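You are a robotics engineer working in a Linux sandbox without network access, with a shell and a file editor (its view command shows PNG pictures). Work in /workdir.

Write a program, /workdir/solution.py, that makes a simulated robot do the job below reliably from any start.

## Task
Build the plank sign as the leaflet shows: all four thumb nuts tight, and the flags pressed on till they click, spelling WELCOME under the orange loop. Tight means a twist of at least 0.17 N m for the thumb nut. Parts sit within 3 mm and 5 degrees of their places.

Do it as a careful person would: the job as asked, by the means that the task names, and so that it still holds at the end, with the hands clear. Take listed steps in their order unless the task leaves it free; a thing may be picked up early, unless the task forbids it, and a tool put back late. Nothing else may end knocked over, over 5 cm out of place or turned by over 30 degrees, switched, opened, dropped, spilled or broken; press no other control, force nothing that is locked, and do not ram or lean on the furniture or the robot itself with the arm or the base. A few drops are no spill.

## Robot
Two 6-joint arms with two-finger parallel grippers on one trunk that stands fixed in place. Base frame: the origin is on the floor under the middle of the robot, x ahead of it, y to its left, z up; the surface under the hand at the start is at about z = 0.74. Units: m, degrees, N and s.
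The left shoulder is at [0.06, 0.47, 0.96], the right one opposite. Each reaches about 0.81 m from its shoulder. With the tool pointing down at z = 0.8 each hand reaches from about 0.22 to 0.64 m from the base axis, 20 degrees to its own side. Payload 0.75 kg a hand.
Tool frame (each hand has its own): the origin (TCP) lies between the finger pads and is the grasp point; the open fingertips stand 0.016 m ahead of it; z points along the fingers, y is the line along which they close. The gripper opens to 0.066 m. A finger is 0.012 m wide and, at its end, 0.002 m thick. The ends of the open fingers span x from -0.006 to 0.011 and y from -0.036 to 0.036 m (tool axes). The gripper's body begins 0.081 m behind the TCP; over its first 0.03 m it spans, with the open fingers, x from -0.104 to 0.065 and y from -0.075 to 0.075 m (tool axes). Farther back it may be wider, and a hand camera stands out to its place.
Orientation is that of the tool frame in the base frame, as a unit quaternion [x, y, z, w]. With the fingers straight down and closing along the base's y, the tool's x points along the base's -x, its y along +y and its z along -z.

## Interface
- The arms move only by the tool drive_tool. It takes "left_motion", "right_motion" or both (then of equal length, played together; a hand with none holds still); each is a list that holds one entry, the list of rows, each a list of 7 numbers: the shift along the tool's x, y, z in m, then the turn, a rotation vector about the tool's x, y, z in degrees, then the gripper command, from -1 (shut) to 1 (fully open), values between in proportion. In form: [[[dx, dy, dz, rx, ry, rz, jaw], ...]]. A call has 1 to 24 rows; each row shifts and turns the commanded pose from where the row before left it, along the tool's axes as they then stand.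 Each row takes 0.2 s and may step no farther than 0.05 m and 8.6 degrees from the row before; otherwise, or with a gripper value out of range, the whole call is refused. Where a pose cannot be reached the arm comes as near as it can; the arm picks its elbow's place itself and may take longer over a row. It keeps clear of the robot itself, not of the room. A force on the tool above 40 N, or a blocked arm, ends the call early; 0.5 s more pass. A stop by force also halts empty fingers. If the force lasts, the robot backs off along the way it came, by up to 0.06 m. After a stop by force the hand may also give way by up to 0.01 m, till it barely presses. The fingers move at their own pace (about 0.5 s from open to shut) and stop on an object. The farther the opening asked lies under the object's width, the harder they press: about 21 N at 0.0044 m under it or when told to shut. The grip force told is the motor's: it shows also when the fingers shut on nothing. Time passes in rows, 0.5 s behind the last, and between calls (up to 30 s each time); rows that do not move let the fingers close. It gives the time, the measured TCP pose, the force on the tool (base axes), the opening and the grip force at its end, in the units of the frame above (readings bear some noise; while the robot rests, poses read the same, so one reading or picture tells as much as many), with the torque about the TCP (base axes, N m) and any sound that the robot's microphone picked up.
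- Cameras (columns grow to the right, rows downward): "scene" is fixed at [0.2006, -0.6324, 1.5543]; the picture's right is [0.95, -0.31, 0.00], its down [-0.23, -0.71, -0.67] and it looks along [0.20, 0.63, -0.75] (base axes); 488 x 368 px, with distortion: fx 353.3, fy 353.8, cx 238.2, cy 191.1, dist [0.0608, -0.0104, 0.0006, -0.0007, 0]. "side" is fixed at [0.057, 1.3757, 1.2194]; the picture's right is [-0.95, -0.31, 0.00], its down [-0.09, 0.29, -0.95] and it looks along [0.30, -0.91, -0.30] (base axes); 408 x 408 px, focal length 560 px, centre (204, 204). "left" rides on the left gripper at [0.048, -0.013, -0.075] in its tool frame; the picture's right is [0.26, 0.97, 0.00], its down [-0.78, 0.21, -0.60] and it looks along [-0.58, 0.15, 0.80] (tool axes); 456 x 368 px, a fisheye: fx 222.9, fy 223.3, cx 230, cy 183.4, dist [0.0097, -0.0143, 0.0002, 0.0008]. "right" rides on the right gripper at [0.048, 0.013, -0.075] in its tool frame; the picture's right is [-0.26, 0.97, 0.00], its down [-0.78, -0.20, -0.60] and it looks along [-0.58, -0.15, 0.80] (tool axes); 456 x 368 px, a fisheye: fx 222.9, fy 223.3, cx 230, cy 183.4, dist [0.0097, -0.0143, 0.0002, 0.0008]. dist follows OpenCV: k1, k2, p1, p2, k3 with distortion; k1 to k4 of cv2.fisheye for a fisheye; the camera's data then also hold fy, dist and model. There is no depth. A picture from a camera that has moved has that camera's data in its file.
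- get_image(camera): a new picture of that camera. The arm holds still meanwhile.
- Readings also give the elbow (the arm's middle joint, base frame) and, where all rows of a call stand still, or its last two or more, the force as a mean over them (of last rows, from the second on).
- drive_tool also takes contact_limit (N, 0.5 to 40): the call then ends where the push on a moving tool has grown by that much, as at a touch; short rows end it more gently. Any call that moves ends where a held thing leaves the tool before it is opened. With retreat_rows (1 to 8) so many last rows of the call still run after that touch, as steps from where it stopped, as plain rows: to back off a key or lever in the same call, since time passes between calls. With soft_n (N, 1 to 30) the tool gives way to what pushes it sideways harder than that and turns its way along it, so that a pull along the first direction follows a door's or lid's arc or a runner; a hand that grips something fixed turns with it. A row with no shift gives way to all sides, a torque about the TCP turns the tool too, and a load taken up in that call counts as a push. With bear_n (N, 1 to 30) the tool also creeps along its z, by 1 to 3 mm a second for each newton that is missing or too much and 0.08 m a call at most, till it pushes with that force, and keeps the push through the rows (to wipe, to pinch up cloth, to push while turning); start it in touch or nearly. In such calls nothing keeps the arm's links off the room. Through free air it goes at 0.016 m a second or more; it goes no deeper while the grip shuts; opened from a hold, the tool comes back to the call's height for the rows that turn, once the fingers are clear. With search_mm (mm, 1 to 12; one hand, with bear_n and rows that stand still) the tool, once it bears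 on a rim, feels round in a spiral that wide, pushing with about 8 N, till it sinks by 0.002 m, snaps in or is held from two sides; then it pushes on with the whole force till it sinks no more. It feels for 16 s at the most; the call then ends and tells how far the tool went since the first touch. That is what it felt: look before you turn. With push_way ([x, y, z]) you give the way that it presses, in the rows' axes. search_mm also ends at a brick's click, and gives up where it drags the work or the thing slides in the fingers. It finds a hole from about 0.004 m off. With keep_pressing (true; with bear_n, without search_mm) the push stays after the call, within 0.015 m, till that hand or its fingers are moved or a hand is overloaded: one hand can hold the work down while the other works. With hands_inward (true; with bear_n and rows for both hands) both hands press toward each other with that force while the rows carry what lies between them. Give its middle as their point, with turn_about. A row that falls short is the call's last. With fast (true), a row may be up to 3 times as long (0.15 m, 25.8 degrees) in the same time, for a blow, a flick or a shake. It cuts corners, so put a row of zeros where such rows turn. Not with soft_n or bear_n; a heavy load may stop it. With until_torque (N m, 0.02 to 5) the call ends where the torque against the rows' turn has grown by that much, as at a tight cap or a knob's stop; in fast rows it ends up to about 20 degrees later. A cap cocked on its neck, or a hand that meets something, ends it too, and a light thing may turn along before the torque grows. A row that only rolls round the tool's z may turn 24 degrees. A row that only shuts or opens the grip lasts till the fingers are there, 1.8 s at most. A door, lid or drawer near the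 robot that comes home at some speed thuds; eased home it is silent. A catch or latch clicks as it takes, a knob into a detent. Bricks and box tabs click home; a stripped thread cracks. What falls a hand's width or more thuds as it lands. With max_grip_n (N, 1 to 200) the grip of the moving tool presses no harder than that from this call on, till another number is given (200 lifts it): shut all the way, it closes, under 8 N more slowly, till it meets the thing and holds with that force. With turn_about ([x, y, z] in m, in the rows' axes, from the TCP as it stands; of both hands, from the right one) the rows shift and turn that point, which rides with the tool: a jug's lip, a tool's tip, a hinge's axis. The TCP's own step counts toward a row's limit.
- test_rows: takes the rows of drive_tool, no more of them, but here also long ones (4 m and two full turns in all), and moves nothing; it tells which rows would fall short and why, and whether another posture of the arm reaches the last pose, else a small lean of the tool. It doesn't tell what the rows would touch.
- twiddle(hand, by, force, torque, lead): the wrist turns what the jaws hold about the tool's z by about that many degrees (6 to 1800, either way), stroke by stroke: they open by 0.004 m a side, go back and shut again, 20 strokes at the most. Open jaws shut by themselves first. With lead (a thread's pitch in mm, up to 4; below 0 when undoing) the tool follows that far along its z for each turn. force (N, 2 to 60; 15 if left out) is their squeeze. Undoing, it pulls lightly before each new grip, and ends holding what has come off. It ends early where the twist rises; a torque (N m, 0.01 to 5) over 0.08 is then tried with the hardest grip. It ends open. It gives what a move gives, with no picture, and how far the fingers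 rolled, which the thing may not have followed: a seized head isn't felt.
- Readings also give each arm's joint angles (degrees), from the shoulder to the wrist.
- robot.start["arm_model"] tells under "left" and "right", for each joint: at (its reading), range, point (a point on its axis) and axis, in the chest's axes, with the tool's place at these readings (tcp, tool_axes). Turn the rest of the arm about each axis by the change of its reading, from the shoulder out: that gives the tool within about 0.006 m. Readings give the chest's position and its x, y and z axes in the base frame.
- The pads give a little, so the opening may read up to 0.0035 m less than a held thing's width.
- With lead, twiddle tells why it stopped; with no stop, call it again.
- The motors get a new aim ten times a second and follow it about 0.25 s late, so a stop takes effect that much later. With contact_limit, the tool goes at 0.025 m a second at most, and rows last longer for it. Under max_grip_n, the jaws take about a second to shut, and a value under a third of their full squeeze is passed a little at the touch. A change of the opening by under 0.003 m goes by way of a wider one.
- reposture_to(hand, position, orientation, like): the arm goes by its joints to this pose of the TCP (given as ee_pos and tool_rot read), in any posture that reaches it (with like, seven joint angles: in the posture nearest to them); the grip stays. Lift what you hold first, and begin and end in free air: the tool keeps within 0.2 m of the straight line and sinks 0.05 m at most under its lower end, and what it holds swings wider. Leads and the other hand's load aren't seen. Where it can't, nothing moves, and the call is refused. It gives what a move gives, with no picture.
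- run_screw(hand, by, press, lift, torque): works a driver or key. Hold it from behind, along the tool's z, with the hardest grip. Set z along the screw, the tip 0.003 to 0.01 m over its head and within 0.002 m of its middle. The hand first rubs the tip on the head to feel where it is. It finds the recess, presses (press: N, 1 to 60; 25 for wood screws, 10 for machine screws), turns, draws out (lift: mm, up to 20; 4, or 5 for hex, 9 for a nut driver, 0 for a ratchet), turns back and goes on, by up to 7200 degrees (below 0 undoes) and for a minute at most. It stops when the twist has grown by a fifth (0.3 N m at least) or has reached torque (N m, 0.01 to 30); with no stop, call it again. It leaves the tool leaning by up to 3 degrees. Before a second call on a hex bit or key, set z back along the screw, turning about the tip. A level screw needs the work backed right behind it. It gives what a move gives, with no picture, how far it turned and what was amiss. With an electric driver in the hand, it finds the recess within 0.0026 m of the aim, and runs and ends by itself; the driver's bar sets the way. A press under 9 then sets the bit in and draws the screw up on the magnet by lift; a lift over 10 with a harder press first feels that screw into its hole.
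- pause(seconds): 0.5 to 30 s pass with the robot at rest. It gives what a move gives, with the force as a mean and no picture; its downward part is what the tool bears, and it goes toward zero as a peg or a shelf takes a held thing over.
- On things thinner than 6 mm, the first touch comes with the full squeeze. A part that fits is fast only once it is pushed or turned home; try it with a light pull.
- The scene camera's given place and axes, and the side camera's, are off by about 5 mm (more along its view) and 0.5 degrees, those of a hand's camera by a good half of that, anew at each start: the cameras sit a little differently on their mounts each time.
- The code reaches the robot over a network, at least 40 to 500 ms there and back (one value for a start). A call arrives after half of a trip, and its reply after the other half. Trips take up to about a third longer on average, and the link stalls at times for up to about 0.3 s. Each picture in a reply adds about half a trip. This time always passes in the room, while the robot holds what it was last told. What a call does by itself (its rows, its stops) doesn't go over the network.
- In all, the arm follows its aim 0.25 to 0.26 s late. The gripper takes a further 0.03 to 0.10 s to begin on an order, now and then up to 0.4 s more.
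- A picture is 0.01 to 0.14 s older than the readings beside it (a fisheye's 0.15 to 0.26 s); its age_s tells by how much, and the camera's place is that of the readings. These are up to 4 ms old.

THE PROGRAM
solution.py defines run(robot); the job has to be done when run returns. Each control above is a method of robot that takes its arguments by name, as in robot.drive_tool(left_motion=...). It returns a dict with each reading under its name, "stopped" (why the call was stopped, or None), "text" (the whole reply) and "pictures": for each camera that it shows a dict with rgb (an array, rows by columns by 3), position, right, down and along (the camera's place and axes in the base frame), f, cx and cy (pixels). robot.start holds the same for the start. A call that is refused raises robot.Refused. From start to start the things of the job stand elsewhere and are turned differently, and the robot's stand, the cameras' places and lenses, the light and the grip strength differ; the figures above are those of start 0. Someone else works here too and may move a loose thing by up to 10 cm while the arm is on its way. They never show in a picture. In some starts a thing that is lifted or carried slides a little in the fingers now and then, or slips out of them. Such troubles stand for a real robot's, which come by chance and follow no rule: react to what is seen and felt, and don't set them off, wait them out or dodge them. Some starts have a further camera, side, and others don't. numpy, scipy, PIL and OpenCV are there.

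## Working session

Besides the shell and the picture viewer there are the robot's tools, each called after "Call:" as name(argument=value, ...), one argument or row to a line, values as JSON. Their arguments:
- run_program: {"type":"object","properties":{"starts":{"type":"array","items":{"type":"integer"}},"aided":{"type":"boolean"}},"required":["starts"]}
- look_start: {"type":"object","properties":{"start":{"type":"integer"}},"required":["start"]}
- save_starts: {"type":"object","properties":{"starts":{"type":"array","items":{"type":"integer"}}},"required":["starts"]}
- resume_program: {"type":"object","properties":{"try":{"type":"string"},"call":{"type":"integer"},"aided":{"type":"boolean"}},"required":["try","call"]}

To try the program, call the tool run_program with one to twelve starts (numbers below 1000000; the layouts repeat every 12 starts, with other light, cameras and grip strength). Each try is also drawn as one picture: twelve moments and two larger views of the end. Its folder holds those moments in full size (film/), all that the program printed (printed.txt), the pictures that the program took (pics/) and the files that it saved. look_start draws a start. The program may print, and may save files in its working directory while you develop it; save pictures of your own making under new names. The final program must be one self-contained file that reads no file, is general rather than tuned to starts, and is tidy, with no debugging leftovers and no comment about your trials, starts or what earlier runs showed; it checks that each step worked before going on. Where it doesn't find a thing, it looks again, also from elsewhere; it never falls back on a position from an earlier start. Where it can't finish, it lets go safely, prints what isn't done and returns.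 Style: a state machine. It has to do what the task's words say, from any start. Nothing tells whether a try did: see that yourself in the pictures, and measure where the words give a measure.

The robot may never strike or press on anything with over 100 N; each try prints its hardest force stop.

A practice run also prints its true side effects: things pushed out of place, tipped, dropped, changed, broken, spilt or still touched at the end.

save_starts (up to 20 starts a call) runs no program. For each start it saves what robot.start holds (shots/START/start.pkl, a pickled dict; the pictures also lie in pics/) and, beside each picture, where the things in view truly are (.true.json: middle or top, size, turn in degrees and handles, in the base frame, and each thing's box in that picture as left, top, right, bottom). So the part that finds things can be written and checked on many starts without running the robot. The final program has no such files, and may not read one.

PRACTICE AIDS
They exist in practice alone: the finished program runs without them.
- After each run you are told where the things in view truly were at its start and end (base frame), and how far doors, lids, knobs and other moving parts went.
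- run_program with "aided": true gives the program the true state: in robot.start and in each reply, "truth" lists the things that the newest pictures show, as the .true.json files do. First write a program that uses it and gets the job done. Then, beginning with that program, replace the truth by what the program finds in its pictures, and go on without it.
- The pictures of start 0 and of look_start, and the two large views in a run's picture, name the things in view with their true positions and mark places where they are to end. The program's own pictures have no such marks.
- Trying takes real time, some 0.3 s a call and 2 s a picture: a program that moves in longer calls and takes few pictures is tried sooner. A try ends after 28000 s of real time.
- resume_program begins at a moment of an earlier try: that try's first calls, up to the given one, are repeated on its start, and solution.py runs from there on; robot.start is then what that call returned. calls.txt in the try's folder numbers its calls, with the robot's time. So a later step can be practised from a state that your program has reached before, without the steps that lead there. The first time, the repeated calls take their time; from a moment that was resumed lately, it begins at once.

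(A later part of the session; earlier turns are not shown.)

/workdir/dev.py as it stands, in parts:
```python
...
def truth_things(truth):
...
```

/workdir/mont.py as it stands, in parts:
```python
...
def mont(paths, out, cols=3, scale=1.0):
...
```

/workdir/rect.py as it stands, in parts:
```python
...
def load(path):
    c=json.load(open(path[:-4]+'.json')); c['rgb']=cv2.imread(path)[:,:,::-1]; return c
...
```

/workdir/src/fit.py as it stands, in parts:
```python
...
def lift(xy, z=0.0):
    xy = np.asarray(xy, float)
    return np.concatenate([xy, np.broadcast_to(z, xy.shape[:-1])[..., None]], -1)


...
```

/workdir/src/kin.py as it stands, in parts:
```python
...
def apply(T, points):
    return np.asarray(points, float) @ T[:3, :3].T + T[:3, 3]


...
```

```bash
cd /workdir && ls -la . src runs v | head -120 && cat src/kin.py src/shapes.py src/cam.py
```

```text
.:
total 92
drwxr-xr-x  8 agent agent 4096 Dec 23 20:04 .
drwxr-xr-x 22 root  root  4096 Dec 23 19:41 ..
-rw-r--r--  1 agent agent 1537 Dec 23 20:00 cal1.py
-rw-r--r--  1 agent agent  750 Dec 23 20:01 cal2.py
-rw-r--r--  1 agent agent 1779 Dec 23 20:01 cal3.py
-rw-r--r--  1 agent agent 1983 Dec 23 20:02 cal4.py
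-rw-r--r--  1 agent agent 1138 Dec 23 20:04 cal5.py
-rw-r--r--  1 agent agent 1362 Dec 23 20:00 dev.py
-rw-r--r--  1 agent agent 3299 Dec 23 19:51 geo1.py
-rw-r--r--  1 agent agent 1336 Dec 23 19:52 geo2.py
-rw-r--r--  1 agent agent  797 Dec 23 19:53 geo3.py
-rw-r--r--  1 agent agent  438 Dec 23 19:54 geo4.py
-rw-r--r--  1 agent agent 1173 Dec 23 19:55 geo5.py
-rw-r--r--  1 agent agent  593 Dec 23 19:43 mont.py
drwxr-xr-x  2 agent agent 4096 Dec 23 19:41 pics
-rw-r--r--  1 agent agent  897 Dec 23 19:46 rect.py
drwxr-xr-x 11 agent agent 4096 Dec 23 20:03 runs
drwxr-xr-x 14 agent agent 4096 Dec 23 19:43 shots
-rw-r--r--  1 agent agent 5282 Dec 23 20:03 solution.py
drwxr-xr-x  2 agent agent 4096 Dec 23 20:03 src
drwxr-xr-x  3 agent agent 4096 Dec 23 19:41 start0
drwxr-xr-x  2 agent agent 4096 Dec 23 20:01 v

runs:
total 44
drwxr-xr-x 11 agent agent 4096 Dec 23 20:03 .
drwxr-xr-x  8 agent agent 4096 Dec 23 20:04 ..
drwxr-xr-x  3 agent agent 4096 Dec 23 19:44 002_start7
drwxr-xr-x  4 agent agent 4096 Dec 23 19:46 003_start0
drwxr-xr-x  4 agent agent 4096 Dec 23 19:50 004_start0
drwxr-xr-x  4 agent agent 4096 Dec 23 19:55 005_start0
drwxr-xr-x  4 agent agent 4096 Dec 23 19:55 005_start2
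drwxr-xr-x  4 agent agent 4096 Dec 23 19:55 005_start4
drwxr-xr-x  4 agent agent 4096 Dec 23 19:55 005_start7
drwxr-xr-x  4 agent agent 4096 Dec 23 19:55 005_start8
drwxr-xr-x  4 agent agent 4096 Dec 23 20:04 006_start7

src:
total 52
drwxr-xr-x 2 agent agent  4096 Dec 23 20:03 .
drwxr-xr-x 8 agent agent  4096 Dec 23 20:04 ..
-rw-r--r-- 1 agent agent  3819 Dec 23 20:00 cam.py
-rw-r--r-- 1 agent agent  1370 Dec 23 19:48 e1.py
-rw-r--r-- 1 agent agent  1227 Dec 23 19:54 e2.py
-rw-r--r-- 1 agent agent  1303 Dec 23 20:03 e3.py
-rw-r--r-- 1 agent agent  1649 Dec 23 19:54 e_base.py
-rw-r--r-- 1 agent agent 12378 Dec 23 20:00 fit.py
-rw-r--r-- 1 agent agent  2330 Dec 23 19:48 kin.py
-rw-r--r-- 1 agent agent  2401 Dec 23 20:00 shapes.py

v:
total 4256
drwxr-xr-x 2 agent agent    4096 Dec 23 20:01 .
drwxr-xr-x 8 agent agent    4096 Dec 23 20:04 ..
-rw-r--r-- 1 agent agent    7412 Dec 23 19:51 T.pkl
-rw-r--r-- 1 agent agent 2811788 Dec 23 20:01 a.png
-rw-r--r-- 1 agent agent 1449582 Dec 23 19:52 b.png
-rw-r--r-- 1 agent agent    9756 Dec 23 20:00 cal0.pkl
-rw-r--r-- 1 agent agent    9756 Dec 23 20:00 cal2.pkl
-rw-r--r-- 1 agent agent    9756 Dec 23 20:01 cal4.pkl
-rw-r--r-- 1 agent agent    9756 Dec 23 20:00 cal7.pkl
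-rw-r--r-- 1 agent agent    9756 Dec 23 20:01 cal8.pkl
-rw-r--r-- 1 agent agent    5601 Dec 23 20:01 o1.txt
-rw-r--r-- 1 agent agent    5667 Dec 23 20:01 o2.txt
import numpy as np
from scipy.spatial.transform import Rotation as Rot

UP = np.array([0.0, 0.0, 1.0])


def unit(v):
    return np.asarray(v, float) / (np.linalg.norm(v) + 1e-12)


def rotation(vector):
    return Rot.from_rotvec(vector).as_matrix()


def rotvec(matrix):
    return Rot.from_matrix(matrix).as_rotvec()


def pose(R=None, p=(0, 0, 0)):
    T = np.eye(4)
    T[:3, 3] = p
    if R is not None:
        T[:3, :3] = R
    return T


def inv(T):
    return pose(T[:3, :3].T, -T[:3, :3].T @ T[:3, 3])


def apply(T, points):
    return np.asarray(points, float) @ T[:3, :3].T + T[:3, 3]


def flat(x, y, z, yaw=0.0):
    return pose(rotation(UP * np.radians(yaw)), (x, y, z))


def down(p, yaw=0.0, pitch=0.0, roll=0.0):
    R = Rot.from_euler('ZYX', [yaw, -pitch, roll], degrees=True).as_matrix()
    return pose(R @ np.diag([-1.0, 1.0, -1.0]), p)


class Chain:
    """Forward and inverse kinematics of one arm, from the robot's own model."""

    def __init__(self, model, chest):
        used = [i for i, (low, high) in enumerate(model['range']) if high > low]
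        self.used = used
        self.at = np.radians(np.array(model['at'])[used])
        self.range = np.radians(np.array(model['range'])[used])
        self.point = np.array(model['point'])[used] + chest
        self.axis = np.array([unit(model['axis'][i]) for i in used])
        self.home = pose(Rot.from_matrix(np.array(model['tool_axes']).T).as_matrix(), np.array(model['tcp']) + chest)

    def forward(self, q):
        T, points, axes = np.eye(4), [], []
        for R, point, axis in zip(rotation(self.axis * (q - self.at)[:, None]), self.point, self.axis):
            points.append(apply(T, point))
            axes.append(T[:3, :3] @ axis)
            T = T @ pose(R, point - R @ point)
        T = T @ self.home
        axes = np.array(axes)
        return T, np.vstack([np.cross(axes, T[:3, 3] - np.array(points)).T, axes.T])

    def inverse(self, T, q):
        q = q.copy()
        for _ in range(40):
            now, J = self.forward(q)
            e = np.r_[T[:3, 3] - now[:3, 3], rotvec(T[:3, :3] @ now[:3, :3].T)]
            if np.abs(e).max() < 1e-6:
                return q
            step = np.linalg.solve(J.T @ J + 1e-6 * np.eye(6), J.T @ e)
            q += step * min(1.0, 0.4 / np.abs(step).max())
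        return None
MM = 0.001
DEG = np.pi / 180
TABLE = 0.740
END, ROW, PEG_PITCH = 144 * MM, 42 * MM, 36.6 * MM
HOLE, POST = 3.5 * MM, 3.0 * MM
STUD_HEIGHT, DOWEL_HEIGHT, PEG_HEIGHT = 22 * MM, 13 * MM, 7.5 * MM


def box(length, width):
    return np.array([[-1, -1], [1, -1], [1, 1], [-1, 1]]) * [length / 2, width / 2] * MM


def ring(radius, count):
    turn = np.arange(count) * 2 * np.pi / count
    return radius * np.c_[np.cos(turn), np.sin(turn)]


class Shape:
    """A convex prism whose top face is z = 0, with holes in it and posts (x, y, height, tip radius) on it."""

    def __init__(self, outline, height, holes=(), posts=(), hole_radius=HOLE):
        self.outline, self.height = np.array(outline, float), height
        self.holes, self.posts, self.hole_radius = holes, posts, hole_radius
        self.sides = np.roll(self.outline, -1, 0) - self.outline
        self.lengths = np.linalg.norm(self.sides, axis=1)
        self.normals = np.c_[self.sides[:, 1], -self.sides[:, 0]] / self.lengths[:, None]
        self.offsets = (self.normals * self.outline).sum(1)
        self.radius = np.linalg.norm(self.outline, axis=1).max()

    def distance(self, points):
        return (np.asarray(points)[..., :2] @ self.normals.T - self.offsets).max(-1)

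    def hides(self, eye, points, margin):
        normals = np.vstack([np.c_[self.normals, np.zeros(len(self.normals))], UP, -UP])
        room = np.r_[self.offsets + margin, -0.7 * MM, self.height] - normals @ eye
        rate = (points - eye) @ normals.T
        t = room / np.where(np.abs(rate) < 1e-12, 1e-12, rate)
        return np.where(rate < 0, t, 0).max(1) < np.where(rate >= 0, t, 1).min(1).clip(max=1)


STUDS = [(x, y) for x in (-END, END) for y in (-ROW, ROW)]
PLANK_HOLES = [(-END, 0), (END, 0)]
BOARD = Shape(box(310, 120), 14 * MM, posts=[(x, y, STUD_HEIGHT, 2.5 * MM) for x, y in STUDS]
              + [(x, 0, DOWEL_HEIGHT, 2 * MM) for x in (-END, END)])
PLANK = Shape(box(314, 41), 8 * MM, PLANK_HOLES)
ARROW = Shape(np.array([[-157, -20.5], [157, -20.5], [174, 0], [157, 20.5], [-157, 20.5]]) * MM, 8 * MM, PLANK_HOLES,
              [(k * PEG_PITCH, 0, PEG_HEIGHT, 1.5 * MM) for k in range(-3, 4)])
STRAP = Shape(box(120, 20), 5 * MM, [(-ROW, 0), (0, 0), (ROW, 0)])
NUT = Shape(ring(12.4 * MM, 16), 13 * MM, [(0, 0)], hole_radius=3.2 * MM)
FLAG = Shape(np.array([[-16, 23], [-16, -11], [0, -23], [16, -11], [16, 23]]) * MM, 12 * MM)
import cv2

LENS_FIELD = 1.02
FINGER_HULLS = [np.array(hull) * MM for hull in (
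    [(9.5, 0, 15), (-2, 0, 15), (9.5, 2, 15), (-2, 2, 15), (20.5, 5.6, -40), (20, 23.5, -40), (-20, 6.7, -57),
     (-20, 25, -57)],
    [(x, y, z) for y in (6, 27) for x, z in ((19, -38), (26, -44), (27.5, -52), (21, -62), (21, -70), (-22, -70),
                                             (-22, -55))])]


class View:
    """One picture with its lens; points are given in the camera's own frame."""

    def __init__(self, picture, arm=None):
        axes = np.array([picture['right'], picture['down'], picture['along']], float).T
        self.T = pose(Rot.from_matrix(axes).as_matrix(), picture['position'])
        self.f = np.array([picture['f'], picture.get('fy', picture['f'])])
        self.c = np.array([picture['cx'], picture['cy']])
        self.dist = np.array(picture.get('dist', np.zeros(5)), float)
        self.fisheye = picture.get('model') == 'fisheye'
        self.rgb = np.asarray(picture['rgb'], np.float32)
        self.arm, self.tool, self.mount = arm, self.T, np.eye(4)
        self.clear = np.zeros(self.rgb.shape[:2], np.float32)
        self.clear[3:-3, 3:-3] = 1
        if arm is not None:
            self.joints, self.mount = arm.joints, arm.mount
            self.tool = arm.believed(self.T @ inv(arm.nominal_mount), arm.joints)
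            self.mask_fingers(arm.width)
        self.reckoned, self.lever = self.tool, np.eye(6)
        self.spread = np.array([0.15 * MM] * 3 + [0.06 * DEG] * 3)
        self.correct(np.zeros(6))
        level = np.sqrt(self.rgb + 10)
        rough = np.linalg.norm(level - cv2.blur(level, (5, 5)), axis=2)
        self.grain = 0.03 + 0.7 * float(np.median(rough[self.clear > 0]))

    def correct(self, twist):
        self.tool = shifted(self.reckoned, twist)
        self.T = self.tool @ self.mount

    def mask_fingers(self, width):
        rows, columns = np.indices(self.clear.shape)
        self.clear[np.hypot(columns - self.c[0], rows - self.c[1]) > LENS_FIELD * self.f[0]] = 0
        for side in (-1, 1):
            for hull in FINGER_HULLS:
                corners = apply(inv(self.mount), (hull + [0, width / 2, 0]) * [1, side, 1])
                share = np.linspace(0, 1, 7)[:, None, None, None]
                lines = self.project((corners[:, None] * share + corners * (1 - share)).reshape(-1, 3))
                outline = cv2.convexHull(np.round(lines).astype(np.int32))
                cv2.fillConvexPoly(self.clear, outline, 0)
                cv2.polylines(self.clear, [outline], True, 0, 9)

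    def project(self, X):
        r = np.hypot(X[..., 0], X[..., 1]) + 1e-12
        k = self.dist
        if self.fisheye:
            t = np.arctan2(r, X[..., 2])
            q = t * t
            s = t * (1 + q * (k[0] + q * (k[1] + q * (k[2] + q * k[3])))) / r
        else:
            s = 1 / np.maximum(X[..., 2], 1e-3)
            q = np.minimum((r * s) ** 2, 3.0)
            s = s * (1 + q * (k[0] + q * k[1]))
        return self.c + self.f * X[..., :2] * s[..., None]

    def rays(self, pixels):
        m = (np.asarray(pixels, float) - self.c) / self.f
        d = np.linalg.norm(m, axis=-1) + 1e-12
        k, t = self.dist, d.copy()
        for _ in range(8):
            q = t * t
            t = d / (1 + q * (k[0] + q * (k[1] + (q * (k[2] + q * k[3]) if self.fisheye else 0))))
        t = t if self.fisheye else np.arctan(t)
        return np.concatenate([m * (np.sin(t) / d)[..., None], np.cos(t)[..., None]], -1)


def sample(image, pixels, how=cv2.INTER_LINEAR):
    pixels = np.asarray(pixels, np.float32)
    grid = pixels.reshape(-1, pixels.shape[-2], 2) if pixels.ndim > 2 else pixels[:, None]
    out = cv2.remap(image, grid, None, how, borderMode=cv2.BORDER_CONSTANT)
    return out.reshape(pixels.shape[:-1] + image.shape[2:])
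```

```bash
cd /workdir && cat src/fit.py && cat src/e_base.py dev.py mont.py
```

```text
OUTLINE, CREASE, IN_HOLE, ON_POST = range(4)


def shifted(T, twist):
    return pose(rotation(twist[3:]) @ T[:3, :3], T[:3, 3] + twist[:3])


def difference(T, base):
    return np.r_[T[:3, 3] - base[:3, 3], rotvec(T[:3, :3] @ base[:3, :3].T)]


def tint(rgb):
    """Colour apart from brightness: red against green, and blue against green."""
    level = np.log(np.maximum(rgb, 0) + 10)
    return np.stack([level[..., 0] - level[..., 1], level[..., 2] - level[..., 1]], -1)


def lift(xy, z=0.0):
    xy = np.asarray(xy, float)
    return np.concatenate([xy, np.broadcast_to(z, xy.shape[:-1])[..., None]], -1)


def edge_points(shape, eye, focal, holes=True):
    """Points on the edges that are seen from the eye: place, tangent, a point just inside, kind, blur in pixels."""
    rows = []

    def add(P, tangent, inward, kind, doubt=0.0):
        rows.append(np.c_[P, np.broadcast_to(tangent, P.shape), P + 0.2 * MM * inward, np.full(len(P), kind),
                          np.broadcast_to(doubt, len(P))])

    def pixels(P, step, tangent):
        ray = P - eye
        across = np.cross(ray, tangent)
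        return focal * np.abs(across @ step) / np.linalg.norm(across, axis=1) / np.linalg.norm(ray, axis=1)

    for a, side, length, normal in zip(shape.outline, shape.sides, shape.lengths, lift(shape.normals)):
        count = max(1, int(length / (3 * MM)))
        P = lift(a + side * ((np.arange(count) + 0.5) / count)[:, None])
        tangent = lift(side / length)
        if (eye - P[0]) @ normal < 0:
            add(P, tangent, -normal, OUTLINE)
            continue
        wall = pixels(P, UP * shape.height, tangent)
        wide = wall > 3.5
        add(P[wide], tangent, -normal, CREASE)
        add(P[wide] - UP * shape.height, tangent, UP, OUTLINE, 0.3)
        add(P[~wide] - UP * shape.height * 0.6, tangent, -normal, OUTLINE, wall[~wide] * 0.6)
    around = lift(ring(1.0, 12))
    for centre in shape.holes if holes else ():
        add(lift(centre) + around * shape.hole_radius, np.cross(UP, around), around, IN_HOLE)
    for x, y, height, tip in shape.posts:
        away = unit([x - eye[0], y - eye[1], 0])
        heights = np.arange(1 * MM, height - 1.9 * MM, 1.5 * MM)
        if np.hypot(x - eye[0], y - eye[1]) > 0.2 * (eye[2] - height):
            for side in (np.cross(UP, away), np.cross(away, UP)):
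                add(lift(np.tile([x, y], (len(heights), 1)), heights) + side * POST, UP, -side, ON_POST)
        far, near = around[around @ away > 0.3], around[around @ away < -0.3]
        add([x, y, height] + far * tip, np.cross(UP, far), -far, ON_POST, 0.3)
        add([x, y, 0] + near * POST, np.cross(UP, near), -near, ON_POST, 0.3)
    rows = np.vstack(rows)
    return rows[:, :3], rows[:, 3:6], rows[:, 6:9], rows[:, 9].astype(int), rows[:, 10]


def find_edges(view, X, tangents, inner, reach):
    """Looks across each expected edge; gives its strongest steps with the colours on both sides."""
    at = view.project(X)
    along = view.project(X + 0.2 * MM * tangents) - at
    spacing = np.linalg.norm(along, axis=1) * 15
    along /= np.linalg.norm(along, axis=1)[:, None] + 1e-12
    normal = np.c_[along[:, 1], -along[:, 0]]
    normal *= np.where(((view.project(inner) - at) * normal).sum(1) > 0, -1, 1)[:, None]
    steps = np.arange(-reach - 2.5, reach + 2.6, 0.5)
    line = at[:, None] + steps[:, None] * normal[:, None]
    colour = sum(sample(view.rgb, line + k * along[:, None], cv2.INTER_CUBIC) for k in (-1.2, 0, 1.2)) / 3
    clear = sample(view.clear, line)[:, 5:-5] > 0.99
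    level = np.sqrt(np.maximum(colour, 0) + 10)
    narrow = level[:, 7:-3] - level[:, 3:-7]
    strength = np.linalg.norm(narrow, axis=2)
    soft = np.minimum(np.linalg.norm(level[:, 10:] - level[:, 7:-3], axis=2),
                      np.linalg.norm(level[:, 3:-7] - level[:, :-10], axis=2))
    peak = np.zeros_like(clear)
    peak[:, 1:-1] = (strength[:, 1:-1] > strength[:, :-2]) & (strength[:, 1:-1] >= strength[:, 2:])
    sharp = np.maximum(strength - 0.8 * soft, 0) * (peak & clear)
    best = np.argsort(-sharp, 1)[:, :4].clip(1, strength.shape[1] - 2)
    row = np.arange(len(X))[:, None]
    a, b, c = (strength[row, best + k] for k in (-1, 0, 1))
    offset = steps[5:-5][best] + 0.25 * np.clip((a - c) / (a - 2 * b + c - 1e-9), -2, 2)
    return dict(at=at, normal=normal, offset=offset, strength=sharp[row, best], spacing=spacing,
                inside=colour[row, best + 1], outside=colour[row, best + 9])


class Edges:
    """The edges of one thing in one picture."""

    def __init__(self, view, thing, others, reach):
        self.view, self.thing, self.count = view, thing, 0
        frame = inv(view.T) @ thing.seen_in(view)
        eye = inv(frame)[:3, 3]
        if eye[2] < 0.01:
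            return
        P, tangent, inner, kind, doubt = edge_points(thing.shape, eye, view.f[0], not thing.mounted)
        X = apply(frame, P)
        keep = (X[:, 2] > 0.02) & (sample(view.clear, view.project(X)) > 0.99)
        for other in others:
            if other is not thing and keep.any():
                into = inv(other.seen_in(view)) @ view.T
                keep &= ~other.shape.hides(into[:3, 3], apply(into, X), 1.5 * MM)
        self.count = int(keep.sum())
        if not self.count:
            return
        self.P, self.kind, self.doubt = P[keep], kind[keep], doubt[keep]
        found = find_edges(view, X[keep], tangent[keep] @ frame[:3, :3].T, apply(frame, inner[keep]), reach)
        self.normal = found['normal']
        self.place = (found['at'] * self.normal).sum(1)[:, None] + found['offset']
        self.share = np.where(self.kind < IN_HOLE, np.minimum(1, found['spacing'] / 4), 0.7)
        self.merit = self.judge(found, frame)
        self.noise = view.grain / (found['strength'] + 1e-3)

    def judge(self, found, frame):
        view, thing = self.view, self.thing
        inside, outside = tint(found['inside']), tint(found['outside'])
        merit = np.minimum(found['strength'] / (3 * view.grain), 1) ** 2 * np.sqrt(found['strength'])
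        face = view.project(apply(frame, self.P[self.kind <= CREASE] * [0.8, 0.6, 0]))
        face = face[sample(view.clear, face) > 0.99] if len(face) else face
        if thing.shape is BOARD:
            greyer = (inside - outside) @ [-0.6, 0.8]
            return merit * np.where((self.kind == ON_POST)[:, None], np.clip(0.4 + np.abs(greyer) * 6, 0, 1), 1)
        if len(face) > 3:
            own = np.median(tint(sample(view.rgb, face)), axis=0)
            spread = 0.12 + 0.3 * np.linalg.norm(own)
            like_in, like_out = (np.exp(-0.5 * ((side - own) ** 2).sum(2) / spread ** 2) for side in (inside, outside))
            gates = [0.03 + like_in * (1.05 - like_out), 0.03 + 0.5 * like_in * like_out,
                     like_in * (found['inside'].sum(2) > found['outside'].sum(2)),
                     like_out * (found['inside'].sum(2) > found['outside'].sum(2))]
            merit = merit * np.choose(self.kind[:, None], gates)
        return merit

    def equations(self, slack):
        """Weighted distances to the best edges, and how they change with a shift and a turn about the origin."""
        view = self.view
        world = apply(self.thing.seen_in(view), self.P)
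        X = apply(inv(view.T), world)
        at = (view.project(X) * self.normal).sum(1)
        slope = np.stack([(view.project(X + 1e-5 * axis) * self.normal).sum(1) - at for axis in view.T[:3, :3]], 1) / 1e-5
        miss = at[:, None] - self.place
        variance = 0.16 + self.doubt[:, None] ** 2 + np.minimum(self.noise, 3) ** 2
        near = 1 / (1 + miss ** 2 / (slack ** 2 + 2 * variance))
        vote = self.merit * near ** 2
        row, best = np.arange(len(at)), vote.argmax(1)
        trust = vote[row, best] / (vote.sum(1) + 0.02) * near[row, best] ** 2
        self.miss = miss[row, best]
        self.hit = (np.abs(self.miss) < 1.2 + self.doubt) & (self.merit[row, best] > 0.08)
        weight = np.sqrt(self.share * trust / (variance[row, best] + 0.1 * slack ** 2))
        return self.miss * weight, slope * weight[:, None], world


def adjust(views, things, reaches, others=(), shared=None):
    """Moves the things, and a little the cameras, till the modelled edges lie on those in the pictures.

    shared maps an arm to the spread of the unknowns that all of its pictures have in common (see View.lever).
    """
    shared = shared or {}
    slots, size = {}, 0
    for key, width in [(t, 6) for t in things] + [(v, 6) for v in views] + [(a, len(s)) for a, s in shared.items()]:
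        slots[key] = slice(size, size + width)
        size += width
    common = {arm: np.zeros(len(spread)) for arm, spread in shared.items()}
    own = {view: np.zeros(6) for view in views}
    for view in views:
        view.correct(np.zeros(6))
    for reach in reaches:
        groups = [Edges(view, thing, list(things) + list(others), reach) for view in views for thing in things]
        groups = [group for group in groups if group.count]
        for slack in np.geomspace(0.7 * reach, max(0.2 * reach, 0.5), 4):
            H, g = np.zeros((size, size)), np.zeros(size)

            def add(where, J, r):
                H[np.ix_(where, where)] += J.T @ J
                g[where] += J.T @ r

            index = np.arange(size)
            for thing in things:
                add(index[slots[thing]], *thing.expectation())
            for view in views:
                add(index[slots[view]], np.diag(1 / view.spread), own[view] / view.spread)
            for arm, spread in shared.items():
                add(index[slots[arm]], np.diag(1 / spread), common[arm] / spread)
            for group in groups:
                r, slope, world = group.equations(slack)
                view, thing, blocks = group.view, group.thing, []
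                while thing in slots:
                    frame = thing.base_in(view)[:3, :3]
                    arm = world - thing.seen_in(view)[:3, 3]
                    blocks.append((thing, np.c_[slope @ frame, np.cross(arm, slope) @ frame]))
                    thing = thing.parent
                if view.arm is None or thing is not view.arm:
                    J = -np.c_[slope, np.cross(world - view.tool[:3, 3], slope)]
                    blocks += [(view, J)] + ([(view.arm, J @ view.lever)] if view.arm in shared else [])
                add(np.concatenate([index[slots[key]] for key, _ in blocks]), np.hstack([J for _, J in blocks]), r)
            step = -np.linalg.solve(H, g)
            for thing in things:
                thing.local = shifted(thing.local, step[slots[thing]])
            for arm in shared:
                common[arm] += step[slots[arm]]
            for view in views:
                own[view] += step[slots[view]]
                view.correct(own[view] + (view.lever @ common[view.arm] if view.arm in shared else 0))
    covariance = np.linalg.inv(H)
    for thing in things:
        mine = [group for group in groups if group.thing is thing]
        thing.support = sum(group.share.sum() for group in mine)
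        thing.match = sum((group.share * group.hit).sum() for group in mine) / max(thing.support, 1e-6)
        thing.error = np.sqrt(np.diag(covariance)[slots[thing]])
    for view in views:
        view.groups = [group for group in groups if group.view is view]
        view.error = np.sqrt(np.diag(covariance)[slots[view]])
    return common


class Thing:
    """A part of the sign. Its pose is kept in the frame of its parent: the table (None), the board or a hand."""

    def __init__(self, name, shape, local=None):
        self.name, self.shape = name, shape
        self.parent, self.mounted = None, False
        self.local = self.expected = local
        self.spread = np.array([20 * MM, 20 * MM, 0.3 * MM, 0.1 * DEG, 0.1 * DEG, 20 * DEG])
        self.support = self.match = 0.0

    def base_in(self, view):
        return np.eye(4) if self.parent is None else self.parent.seen_in(view)

    def seen_in(self, view):
        return self.base_in(view) @ self.local

    @property
    def T(self):
        return self.seen_in(None)

    def expect(self, local, *spread):
        self.local, self.expected = local.copy(), local.copy()
        self.spread = np.array(spread) * [MM, MM, MM, DEG, DEG, DEG]

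    def expectation(self):
        return np.diag(1 / self.spread), difference(self.local, self.expected) / self.spread
import pickle, time
class A:
    def __init__(s,robot,h,log):
        s.r=robot; s.h=h; s.log=log; s.ch=Chain(robot.start['arm_model'][h],np.array(robot.start['chest position'])); s.read(robot.start); s.C=s.T.copy(); s.jaw=1
    def read(s,r):
        s.T=pose(Rot.from_quat(r[s.h+'_tool_rot']).as_matrix(),r[s.h+'_ee_pos']); s.last=r
        s.q=np.radians(np.array(r[s.h+'_joint angles'])[s.ch.used])
    def go(s,T,step=0.035,hold=0,say=False,**kw):
        q=s.ch.inverse(T,s.q)
        if q is None or (q<s.ch.range[:,0]+.02).any() or (q>s.ch.range[:,1]-.02).any():
            print('unreachable',T[:3,3],q); return None
        d=T[:3,3]-s.C[:3,3]; rv=rotvec(s.C[:3,:3].T@T[:3,:3])
        n=int(max(1,np.ceil(np.linalg.norm(d)/step),np.ceil(np.degrees(np.linalg.norm(rv))/8)))
        rows=[];Rc=s.C[:3,:3]
        for i in range(n):
            rows.append([*map(float,Rc.T@d/n),*map(float,np.degrees(rv)/n),s.jaw]); Rc=Rc@rotation(rv/n)
        rows+=[[0]*6+[s.jaw]]*hold
        for i in range(0,len(rows),24):
            r=s.r.drive_tool(**{s.h+'_motion':[rows[i:i+24]]},**kw)
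        s.C=T.copy(); s.read(r)
        if r['stopped'] or say or not r['text'].startswith('clock'): print(r['text'][:r['text'].find('clock')],r['stopped'])
        if r['stopped']: s.C=s.T.copy()
        s.log.append(dict(kind='move',h=s.h,C=T,T=s.T,q=s.q,qc=q,F=r[s.h+'_contact_force'],M=r[s.h+'_wrist_torque'],w=r[s.h+'_width'],text=r['text']))
        return r
    def pic(s,tag=''):
        r=s.r.get_image(camera=s.h); s.log.append(dict(kind='pic',h=s.h,tag=tag,T=s.T,q=s.q,pic=r['pictures'][s.h],truth=r.get('truth'),w=s.last[s.h+'_width'])); return r
import pickle,sys,glob
for f in ('kin','shapes','cam','fit'): exec(open(f'/workdir/src/{f}.py').read())
from mont import mont
np.set_printoptions(precision=2,suppress=True,linewidth=200)
SC=np.array([MM]*3+[DEG]*3)
def draw(v,scale=2,gam=.8):
    im=np.ascontiguousarray(((v.rgb[:,:,::-1]/255)**gam*255*(0.55+0.45*v.clear[...,None])).astype(np.uint8)); im=cv2.resize(im,None,fx=scale,fy=scale,interpolation=cv2.INTER_CUBIC)
    for g in getattr(v,'groups',[]):
        u=v.project(apply(inv(v.T)@g.thing.seen_in(v),g.P))
        for p,h in zip((u+.5)*scale-.5,g.hit): cv2.circle(im,(int(p[0]*16),int(p[1]*16)),12,(255,255,0) if h else (0,0,255),-1,cv2.LINE_AA,4)
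    return im
def truth_things(truth):
    out=[]
    for t in truth:
        n=t['name']; x,y,z=t['centre']; yaw=t['yaw']; top=t['foot_top_z'][1]
        if 'board' in n: T=flat(x,y,.754,yaw)@pose(None,(0,-.0205,0)); s=BOARD
        elif 'black' in n: T=flat(x,y,top-.0075,yaw)@pose(None,(-.0085,0,0)); s=ARROW
        elif 'plank' in n: T=flat(x,y,top,yaw); s=PLANK
        elif 'strap' in n: T=flat(x,y,top,yaw+90); s=STRAP
        elif 'nut' in n: T=flat(x,y,top,yaw); s=NUT
        else: T=flat(x,y,top,yaw); s=FLAG
        if t['tilt']: continue
        th=Thing(n,s); th.expect(T,.4,.4,.3,.05,.05,.3)
        if s is BOARD: th.expect(T,1,1,3,.05,.05,.3)
        out.append(th)
    return out
import sys, cv2, numpy as np
def mont(paths, out, cols=3, scale=1.0):
    ims=[cv2.imread(p) if isinstance(p,str) else p for p in paths]
    ims=[cv2.resize(i,None,fx=scale,fy=scale,interpolation=cv2.INTER_CUBIC) for i in ims]
    h=max(i.shape[0] for i in ims); w=max(i.shape[1] for i in ims)
    rows=(len(ims)+cols-1)//cols
    M=np.zeros((rows*h,cols*w,3),np.uint8)
    for k,i in enumerate(ims):
        M[k//cols*h:k//cols*h+i.shape[0],k%cols*w:k%cols*w+i.shape[1]]=i
    cv2.imwrite(out,M)
if __name__=='__main__':
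    mont(sys.argv[4:],sys.argv[1],int(sys.argv[2]),float(sys.argv[3]))
```

View /workdir/start0/pics/000_scene.png

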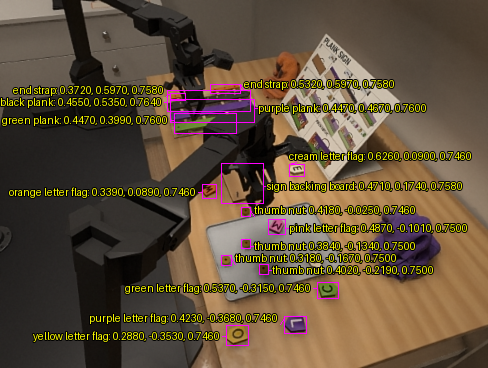

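```bash
cd /workdir && cat cal1.py cal4.py src/e2.py; python3 -c "
import pickle
s=pickle.load(open('shots/0/start.pkl','rb'))
print(s.keys()); print(s['arm_model']['left'])
import json; t=json.load(open([f for f in __import__('glob').glob('shots/0/pics/*scene*.true.json')][0])); print(json.dumps(t)[:3500])
"; ls shots/0 shots/0/pics
```

```text
from dev import *
class FA:
    def believed(s,T,q): return T
for st in map(int,sys.argv[1:]):
    log=pickle.load(open(f'runs/005_start{st}/log.pkl','rb')); S=log[0]['start']
    things=truth_things(S['truth']); out=[]
    for h in('left','right'):
        a=FA(); ch=Chain(S['arm_model'][h],np.array(S['chest position']))
        a.mount=a.nominal_mount=inv(ch.home)@View(S['pictures'][h]).T
        vs=[]
        for l in log:
            if l['kind']=='pic' and l['h']==h:
                a.joints=l['q']; a.width=l['w']; v=View(l['pic'],a); v.lever=ch.forward(l['q'])[1]; vs.append(v); v.spread=SC*[.5,.5,.5,.1,.1,.1]
                v.lever=np.c_[v.lever,np.eye(6)[:,:3],np.r_[v.tool[:3,:3],np.zeros((3,3))]]
        for t in things: t.keep=t.spread.copy(); t.spread=t.spread*.01
        c=adjust(vs,things,(30,20,12,8,5),shared={a:np.r_[[3*DEG]*6,[.02]*6]})
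        print(st,h,c[a][:6]/DEG,c[a][6:]/MM)
        for t in things: t.spread=t.keep
        for v in vs: v.raw=v.reckoned; v.reckoned=v.tool; v.spread=SC*[4,4,4,1,1,1]
        out+=vs
    adjust(out,things,(6,4,3))
    print([(t.name[:8],round(t.match,2)) for t in things]); print(things[0].T[:3,3]*1000, difference(things[0].T,things[0].expected)/SC)
    for v in out: print((v.raw[:3,3]*100).round(),np.degrees(v.joints).round(),difference(v.tool,v.raw)/SC,(v.error/SC).round(2)[[2,3,4]],round(v.grain,2))
    pickle.dump([(v.raw,v.tool,v.joints,v.error,v.arm is a) for v in out],open(f'v/cal{st}.pkl','wb'))
    mont([draw(out[i]) for i in (1,2,6,14)],'v/a.png',2,1)
exec(open('cal3.py').read().split('for model in')[0])
from scipy.optimize import least_squares
def moves(st):
    log=pickle.load(open(f'runs/005_start{st}/log.pkl','rb')); out=[]; last=None
    for l in log:
        if l.get('h')!='left': continue
        if l['kind']=='move': last=l
        else: out.append(last)
    return out
for model in ('','g','b','f','gb','gs','gl','gbl','gbls'):
  tot=[]
  for st in (0,2,4,7,8):
    S=pickle.load(open(f'runs/005_start{st}/log.pkl','rb'))[0]['start']
    ch=Chain(S['arm_model']['left'],np.array(S['chest position']))
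    D=[d for d in pickle.load(open(f'v/cal{st}.pkl','rb')) if not d[4]]; mv=moves(st)
    qs=[ch.inverse(d[0],d[2]) for d in D]; taus=[gravity(ch,q)[0]/np.array([1,4,2,.5,.5,.1]) for q in qs]
    sg=[];prev=ch.at
    for q in qs:
        T=ch.forward(q)[0]; P=ch.forward(prev)[0]; back=ch.inverse(shifted(T,difference(P,T)*.15),q); sg.append(np.tanh((q-back)/(.3*DEG))); prev=q
    def res(x,pr=True):
        r=[]
        for d,q,tau,s,m in zip(D,qs,taus,sg,mv):
            dq=x[:6]*3*DEG
            if 'g' in model: dq=dq+x[15:21]*tau*DEG
            if 'b' in model: dq=dq+x[21:27]*s*.5*DEG
            if 's' in model: dq=dq+(x[27:33]*np.sin(q)+x[33:39]*np.cos(q))*DEG
            if 'l' in model: dq=dq+x[39:45]*(q-ch.at)*DEG
            if 'f' in model:
                dq=dq+x[21:27]*(ch.forward(q)[1].T@np.r_[m['F'],m['M']])/np.array([2,3,2,.5,.5,.1])*.5*DEG
            T=ch.forward(q+dq)[0]@pose(rotation(x[9:12]*.5*DEG),x[6:9]*3*MM); T[:3,3]+=x[12:15]*2*MM
            e=difference(d[1],T); r.append(e/np.hypot(d[3],SC*[.15,.15,.15,.04,.04,.04]) if pr else e/SC)
        return np.r_[np.concatenate(r),x] if pr else np.array(r)
    x=least_squares(res,np.zeros(45),max_nfev=6).x; tot.append(res(x,False))
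    if model in('gb','gbl'): print(st,x[:6]*3,x[6:9]*3,x[9:12]*.5,x[12:15]*2,'g',x[16:20],'b',x[21:27]*.5,'l',x[39:45])
  print(model,np.vstack(tot).std(0),[t.std(0)[:3].mean().round(2) for t in tot])
def run(robot):
    log=[]; L=A(robot,'left',log); R=A(robot,'right',log)
    def v(a,p,yaw=0,pitch=0,tag=''):
        if a.go(down(p,yaw,pitch)): a.pic(tag)
    T={t['name']:t for t in robot.start['truth']}
    bx,by,_=T['sign backing board']['centre']; px,py,_=T['purple plank']['centre']
    log.append(dict(kind='start',start=robot.start))
    R.go(down([0.3,-0.35,1.0],30))
    v(L,[0.36,0.10,0.95],-30,-15)
    v(L,[bx-.06,by+.08,0.90],-45,-15)
    v(L,[bx-.06,by+.08,0.84],-90,0)
    v(L,[bx-.06,by+.08,0.84],-45,20)
    v(L,[bx-.06,by+.12,0.84],45,0)
    v(L,[px,py,0.88],90,0)
    v(L,[px,py,0.90],0,-15)
    v(L,[px+.1,py,0.84],0,0)
    v(L,[px,py,0.82],0,0)
    v(L,[px-.12,py,0.82],0,0)
    v(L,[px-.10,py+.13,0.84],0,0)
    v(L,[px,py,0.85],-90,0)
    v(L,[px,py,0.85],-170,0)
    L.go(down([px,py,0.95],-80)); L.go(down([.3,.45,1.0],0))
    log.append(dict(kind='scene',pic=robot.get_image(camera='scene')))
    v(R,[0.33,-0.42,0.93],0,-15)
    v(R,[0.50,-0.36,0.93],0,-15)
    v(R,[0.50,-0.17,0.93],40,-15)
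    v(R,[0.32,-0.15,0.93],40,-15)
    v(R,[0.32,-0.0,0.90],40,0)
    v(R,[0.32,-0.15,0.82],90,0)
    v(R,[0.45,-0.25,0.82],-45,0)
    v(R,[0.55,-0.15,0.83],30,25)
    pickle.dump(log,open('log.pkl','wb'))
dict_keys(['stopped', 'text', 'clock', 'left_ee_pos', 'left_tool_rot', 'left_contact_force', 'left_wrist_torque', 'left_width', 'left_gripper_force', 'left_joint angles', 'left_elbow', 'right_ee_pos', 'right_tool_rot', 'right_contact_force', 'right_wrist_torque', 'right_width', 'right_gripper_force', 'right_joint angles', 'right_elbow', 'chest position', 'chest axes', 'pictures', 'arm_model'])
{'at': [51.07, 12.03, 0.0, 83.43, 0.05, 85.43, 50.9], 'range': [[-175.0, 175.0], [-104.0, 70.0], [0.0, 0.0], [2.0, 178.0], [-175.0, 175.0], [-105.0, 126.0], [-175.0, 175.0]], 'point': [[0.06, 0.47, -0.048], [0.06, 0.47, 0.0], [0.06, 0.47, 0.0], [0.1359, 0.376, 0.281], [0.261, 0.2212, 0.262], [0.3236, 0.1437, 0.2524], [0.3225, 0.145, 0.1477]], 'axis': [[0.0, 0.0, -1.0], [0.7779, 0.6284, 0.0], [0.0, 0.0, 0.0], [0.7779, 0.6284, 0.0], [-0.6256, 0.7743, 0.0952], [0.7778, 0.6285, -0.0008], [0.0105, -0.0116, 0.9999]], 'slides': [False, False, False, False, False, False, False], 'tcp': [0.3216, 0.1461, 0.0527], 'tool_axes': [[-1.0, 0.0019, 0.0097], [0.002, 0.9999, 0.0116], [-0.0097, 0.0116, -0.9999]]}
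{"time_s": 0.0, "things": [{"name": "sign backing board", "centre": [0.471, 0.174, 0.758], "size": [0.31, 0.161, 0.036], "yaw": -89.0, "tilt": 0, "foot_top_z": [0.74, 0.776], "box": [221, 163, 263, 203]}, {"name": "purple plank", "centre": [0.447, 0.467, 0.76], "size": [0.314, 0.041, 0.008], "yaw": 0.0, "tilt": 0, "foot_top_z": [0.756, 0.764], "box": [170, 99, 254, 122]}, {"name": "black plank", "centre": [0.455, 0.535, 0.764], "size": [0.331, 0.041, 0.016], "yaw": 0.0, "tilt": 0, "foot_top_z": [0.756, 0.771], "box": [167, 90, 250, 111]}, {"name": "green plank", "centre": [0.447, 0.399, 0.76], "size": [0.314, 0.041, 0.008], "yaw": 0.0, "tilt": 0, "foot_top_z": [0.756, 0.764], "box": [174, 113, 236, 133]}, {"name": "end strap", "centre": [0.372, 0.597, 0.758], "size": [0.02, 0.12, 0.005], "yaw": -90.0, "tilt": 0, "foot_top_z": [0.756, 0.761], "box": [170, 93, 185, 100]}, {"name": "end strap", "centre": [0.532, 0.597, 0.758], "size": [0.02, 0.12, 0.005], "yaw": -90.0, "tilt": 0, "foot_top_z": [0.756, 0.761], "box": [210, 84, 240, 93]}, {"name": "thumb nut", "centre": [0.384, -0.134, 0.75], "size": [0.025, 0.025, 0.013], "yaw": -50.0, "tilt": 0, "foot_top_z": [0.744, 0.757], "box": [241, 239, 250, 248]}, {"name": "thumb nut", "centre": [0.418, -0.025, 0.746], "size": [0.025, 0.025, 0.013], "yaw": -91.0, "tilt": 0, "foot_top_z": [0.74, 0.753], "box": [241, 207, 250, 216]}, {"name": "thumb nut", "centre": [0.402, -0.219, 0.75], "size": [0.025, 0.025, 0.013], "yaw": -142.0, "tilt": 0, "foot_top_z": [0.744, 0.757], "box": [259, 264, 268, 274]}, {"name": "thumb nut", "centre": [0.318, -0.167, 0.75], "size": [0.025, 0.025, 0.013], "yaw": -176.0, "tilt": 0, "foot_top_z": [0.744, 0.757], "box": [221, 255, 231, 265]}, {"name": "orange letter flag", "centre": [0.339, 0.089, 0.746], "size":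 [0.032, 0.046, 0.012], "yaw": 107.0, "tilt": 0, "foot_top_z": [0.74, 0.752], "box": [202, 184, 216, 198]}, {"name": "cream letter flag", "centre": [0.626, 0.09, 0.746], "size": [0.032, 0.046, 0.012], "yaw": -93.0, "tilt": 0, "foot_top_z": [0.74, 0.752], "box": [289, 164, 304, 176]}, {"name": "purple letter flag", "centre": [0.423, -0.368, 0.746], "size": [0.032, 0.046, 0.012], "yaw": -102.0, "tilt": 0, "foot_top_z": [0.74, 0.752], "box": [284, 316, 306, 333]}, {"name": "green letter flag", "centre": [0.537, -0.315, 0.746], "size": [0.032, 0.046, 0.012], "yaw": 79.0, "tilt": 0, "foot_top_z": [0.74, 0.752], "box": [317, 282, 338, 298]}, {"name": "yellow letter flag", "centre": [0.288, -0.353, 0.746], "size": [0.032, 0.046, 0.012], "yaw": -90.0, "tilt": 0, "foot_top_z": [0.74, 0.752], "box": [226, 325, 248, 345]}, {"name": "pink letter flag", "centre": [0.487, -0.101, 0.75], "size": [0.032, 0.046, 0.012], "yaw": 134.0, "tilt": 0, "foot_top_z": [0.744, 0.756], "box": [268, 219, 285, 234]}]}
shots/0:
pics
start.pkl

shots/0/pics:
000_left.json
000_left.png
000_left.true.json
000_right.json
000_right.png
000_right.true.json
000_scene.json
000_scene.png
000_scene.true.json
000_side.json
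000_side.png
000_side.true.json
```

```bash
cd /workdir && cat > lay.py <<'EOF'
from dev import *
import json
ims=[]
for st in range(12):
    seen={}
    for f in glob.glob(f'shots/{st}/pics/*.true.json'):
        for t in json.load(open(f))['things']: seen[(t['name'],tuple(t['centre']))]=t
    im=np.full((330,620,3),255,np.uint8)
    px=lambda p:(np.stack([330-p[...,1]*450,(0.85-p[...,0])*450],-1)).round().astype(np.int32)
    for s in (.47,-.47):
        cv2.circle(im,tuple(px(np.array([.06,s]))),int(.575*450),(200,200,200),1)
    for t in seen.values():
        t=dict(t,tilt=0); th=truth_things([t])[0]
        col={'purple':(160,0,120),'green':(0,160,0),'black':(0,0,0),'orange':(0,128,255),'end':(0,128,255),'cream':(150,200,200),'yellow':(0,220,220),'pink':(200,130,255),'thumb':(0,90,130),'sign':(90,130,170)}[t['name'].split()[0]]
        cv2.polylines(im,[px(apply(th.T,lift(th.shape.outline)))],True,col,1+(t['foot_top_z'][0]>.742))
        if th.shape is BOARD: cv2.circle(im,tuple(px(apply(th.T,[0,.08,0]))),9,(0,128,255),1)
    cv2.putText(im,str(st),(5,20),0,.7,(0,0,0),2); cv2.rectangle(im,(0,0),(619,329),(0,0,0),1)
    ims.append(im)
mont(ims,'v/a.png',3,1)
EOF
python3 lay.py; python3 - <<'EOF'
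import sys; sys.path.insert(0,'/workdir')
from mont import mont
import glob
fs=sorted(glob.glob('/workdir/runs/005_start2/pics/*.png'))
print(len(fs), fs[:3])
mont([fs[i] for i in (1,2,3,6,7,8,11,15,16,17,18,19) if i<len(fs)],'/workdir/v/b.png',4,1)
EOF
```

```text
25 ['/workdir/runs/005_start2/pics/000_left.png', '/workdir/runs/005_start2/pics/000_right.png', '/workdir/runs/005_start2/pics/000_scene.png']
```

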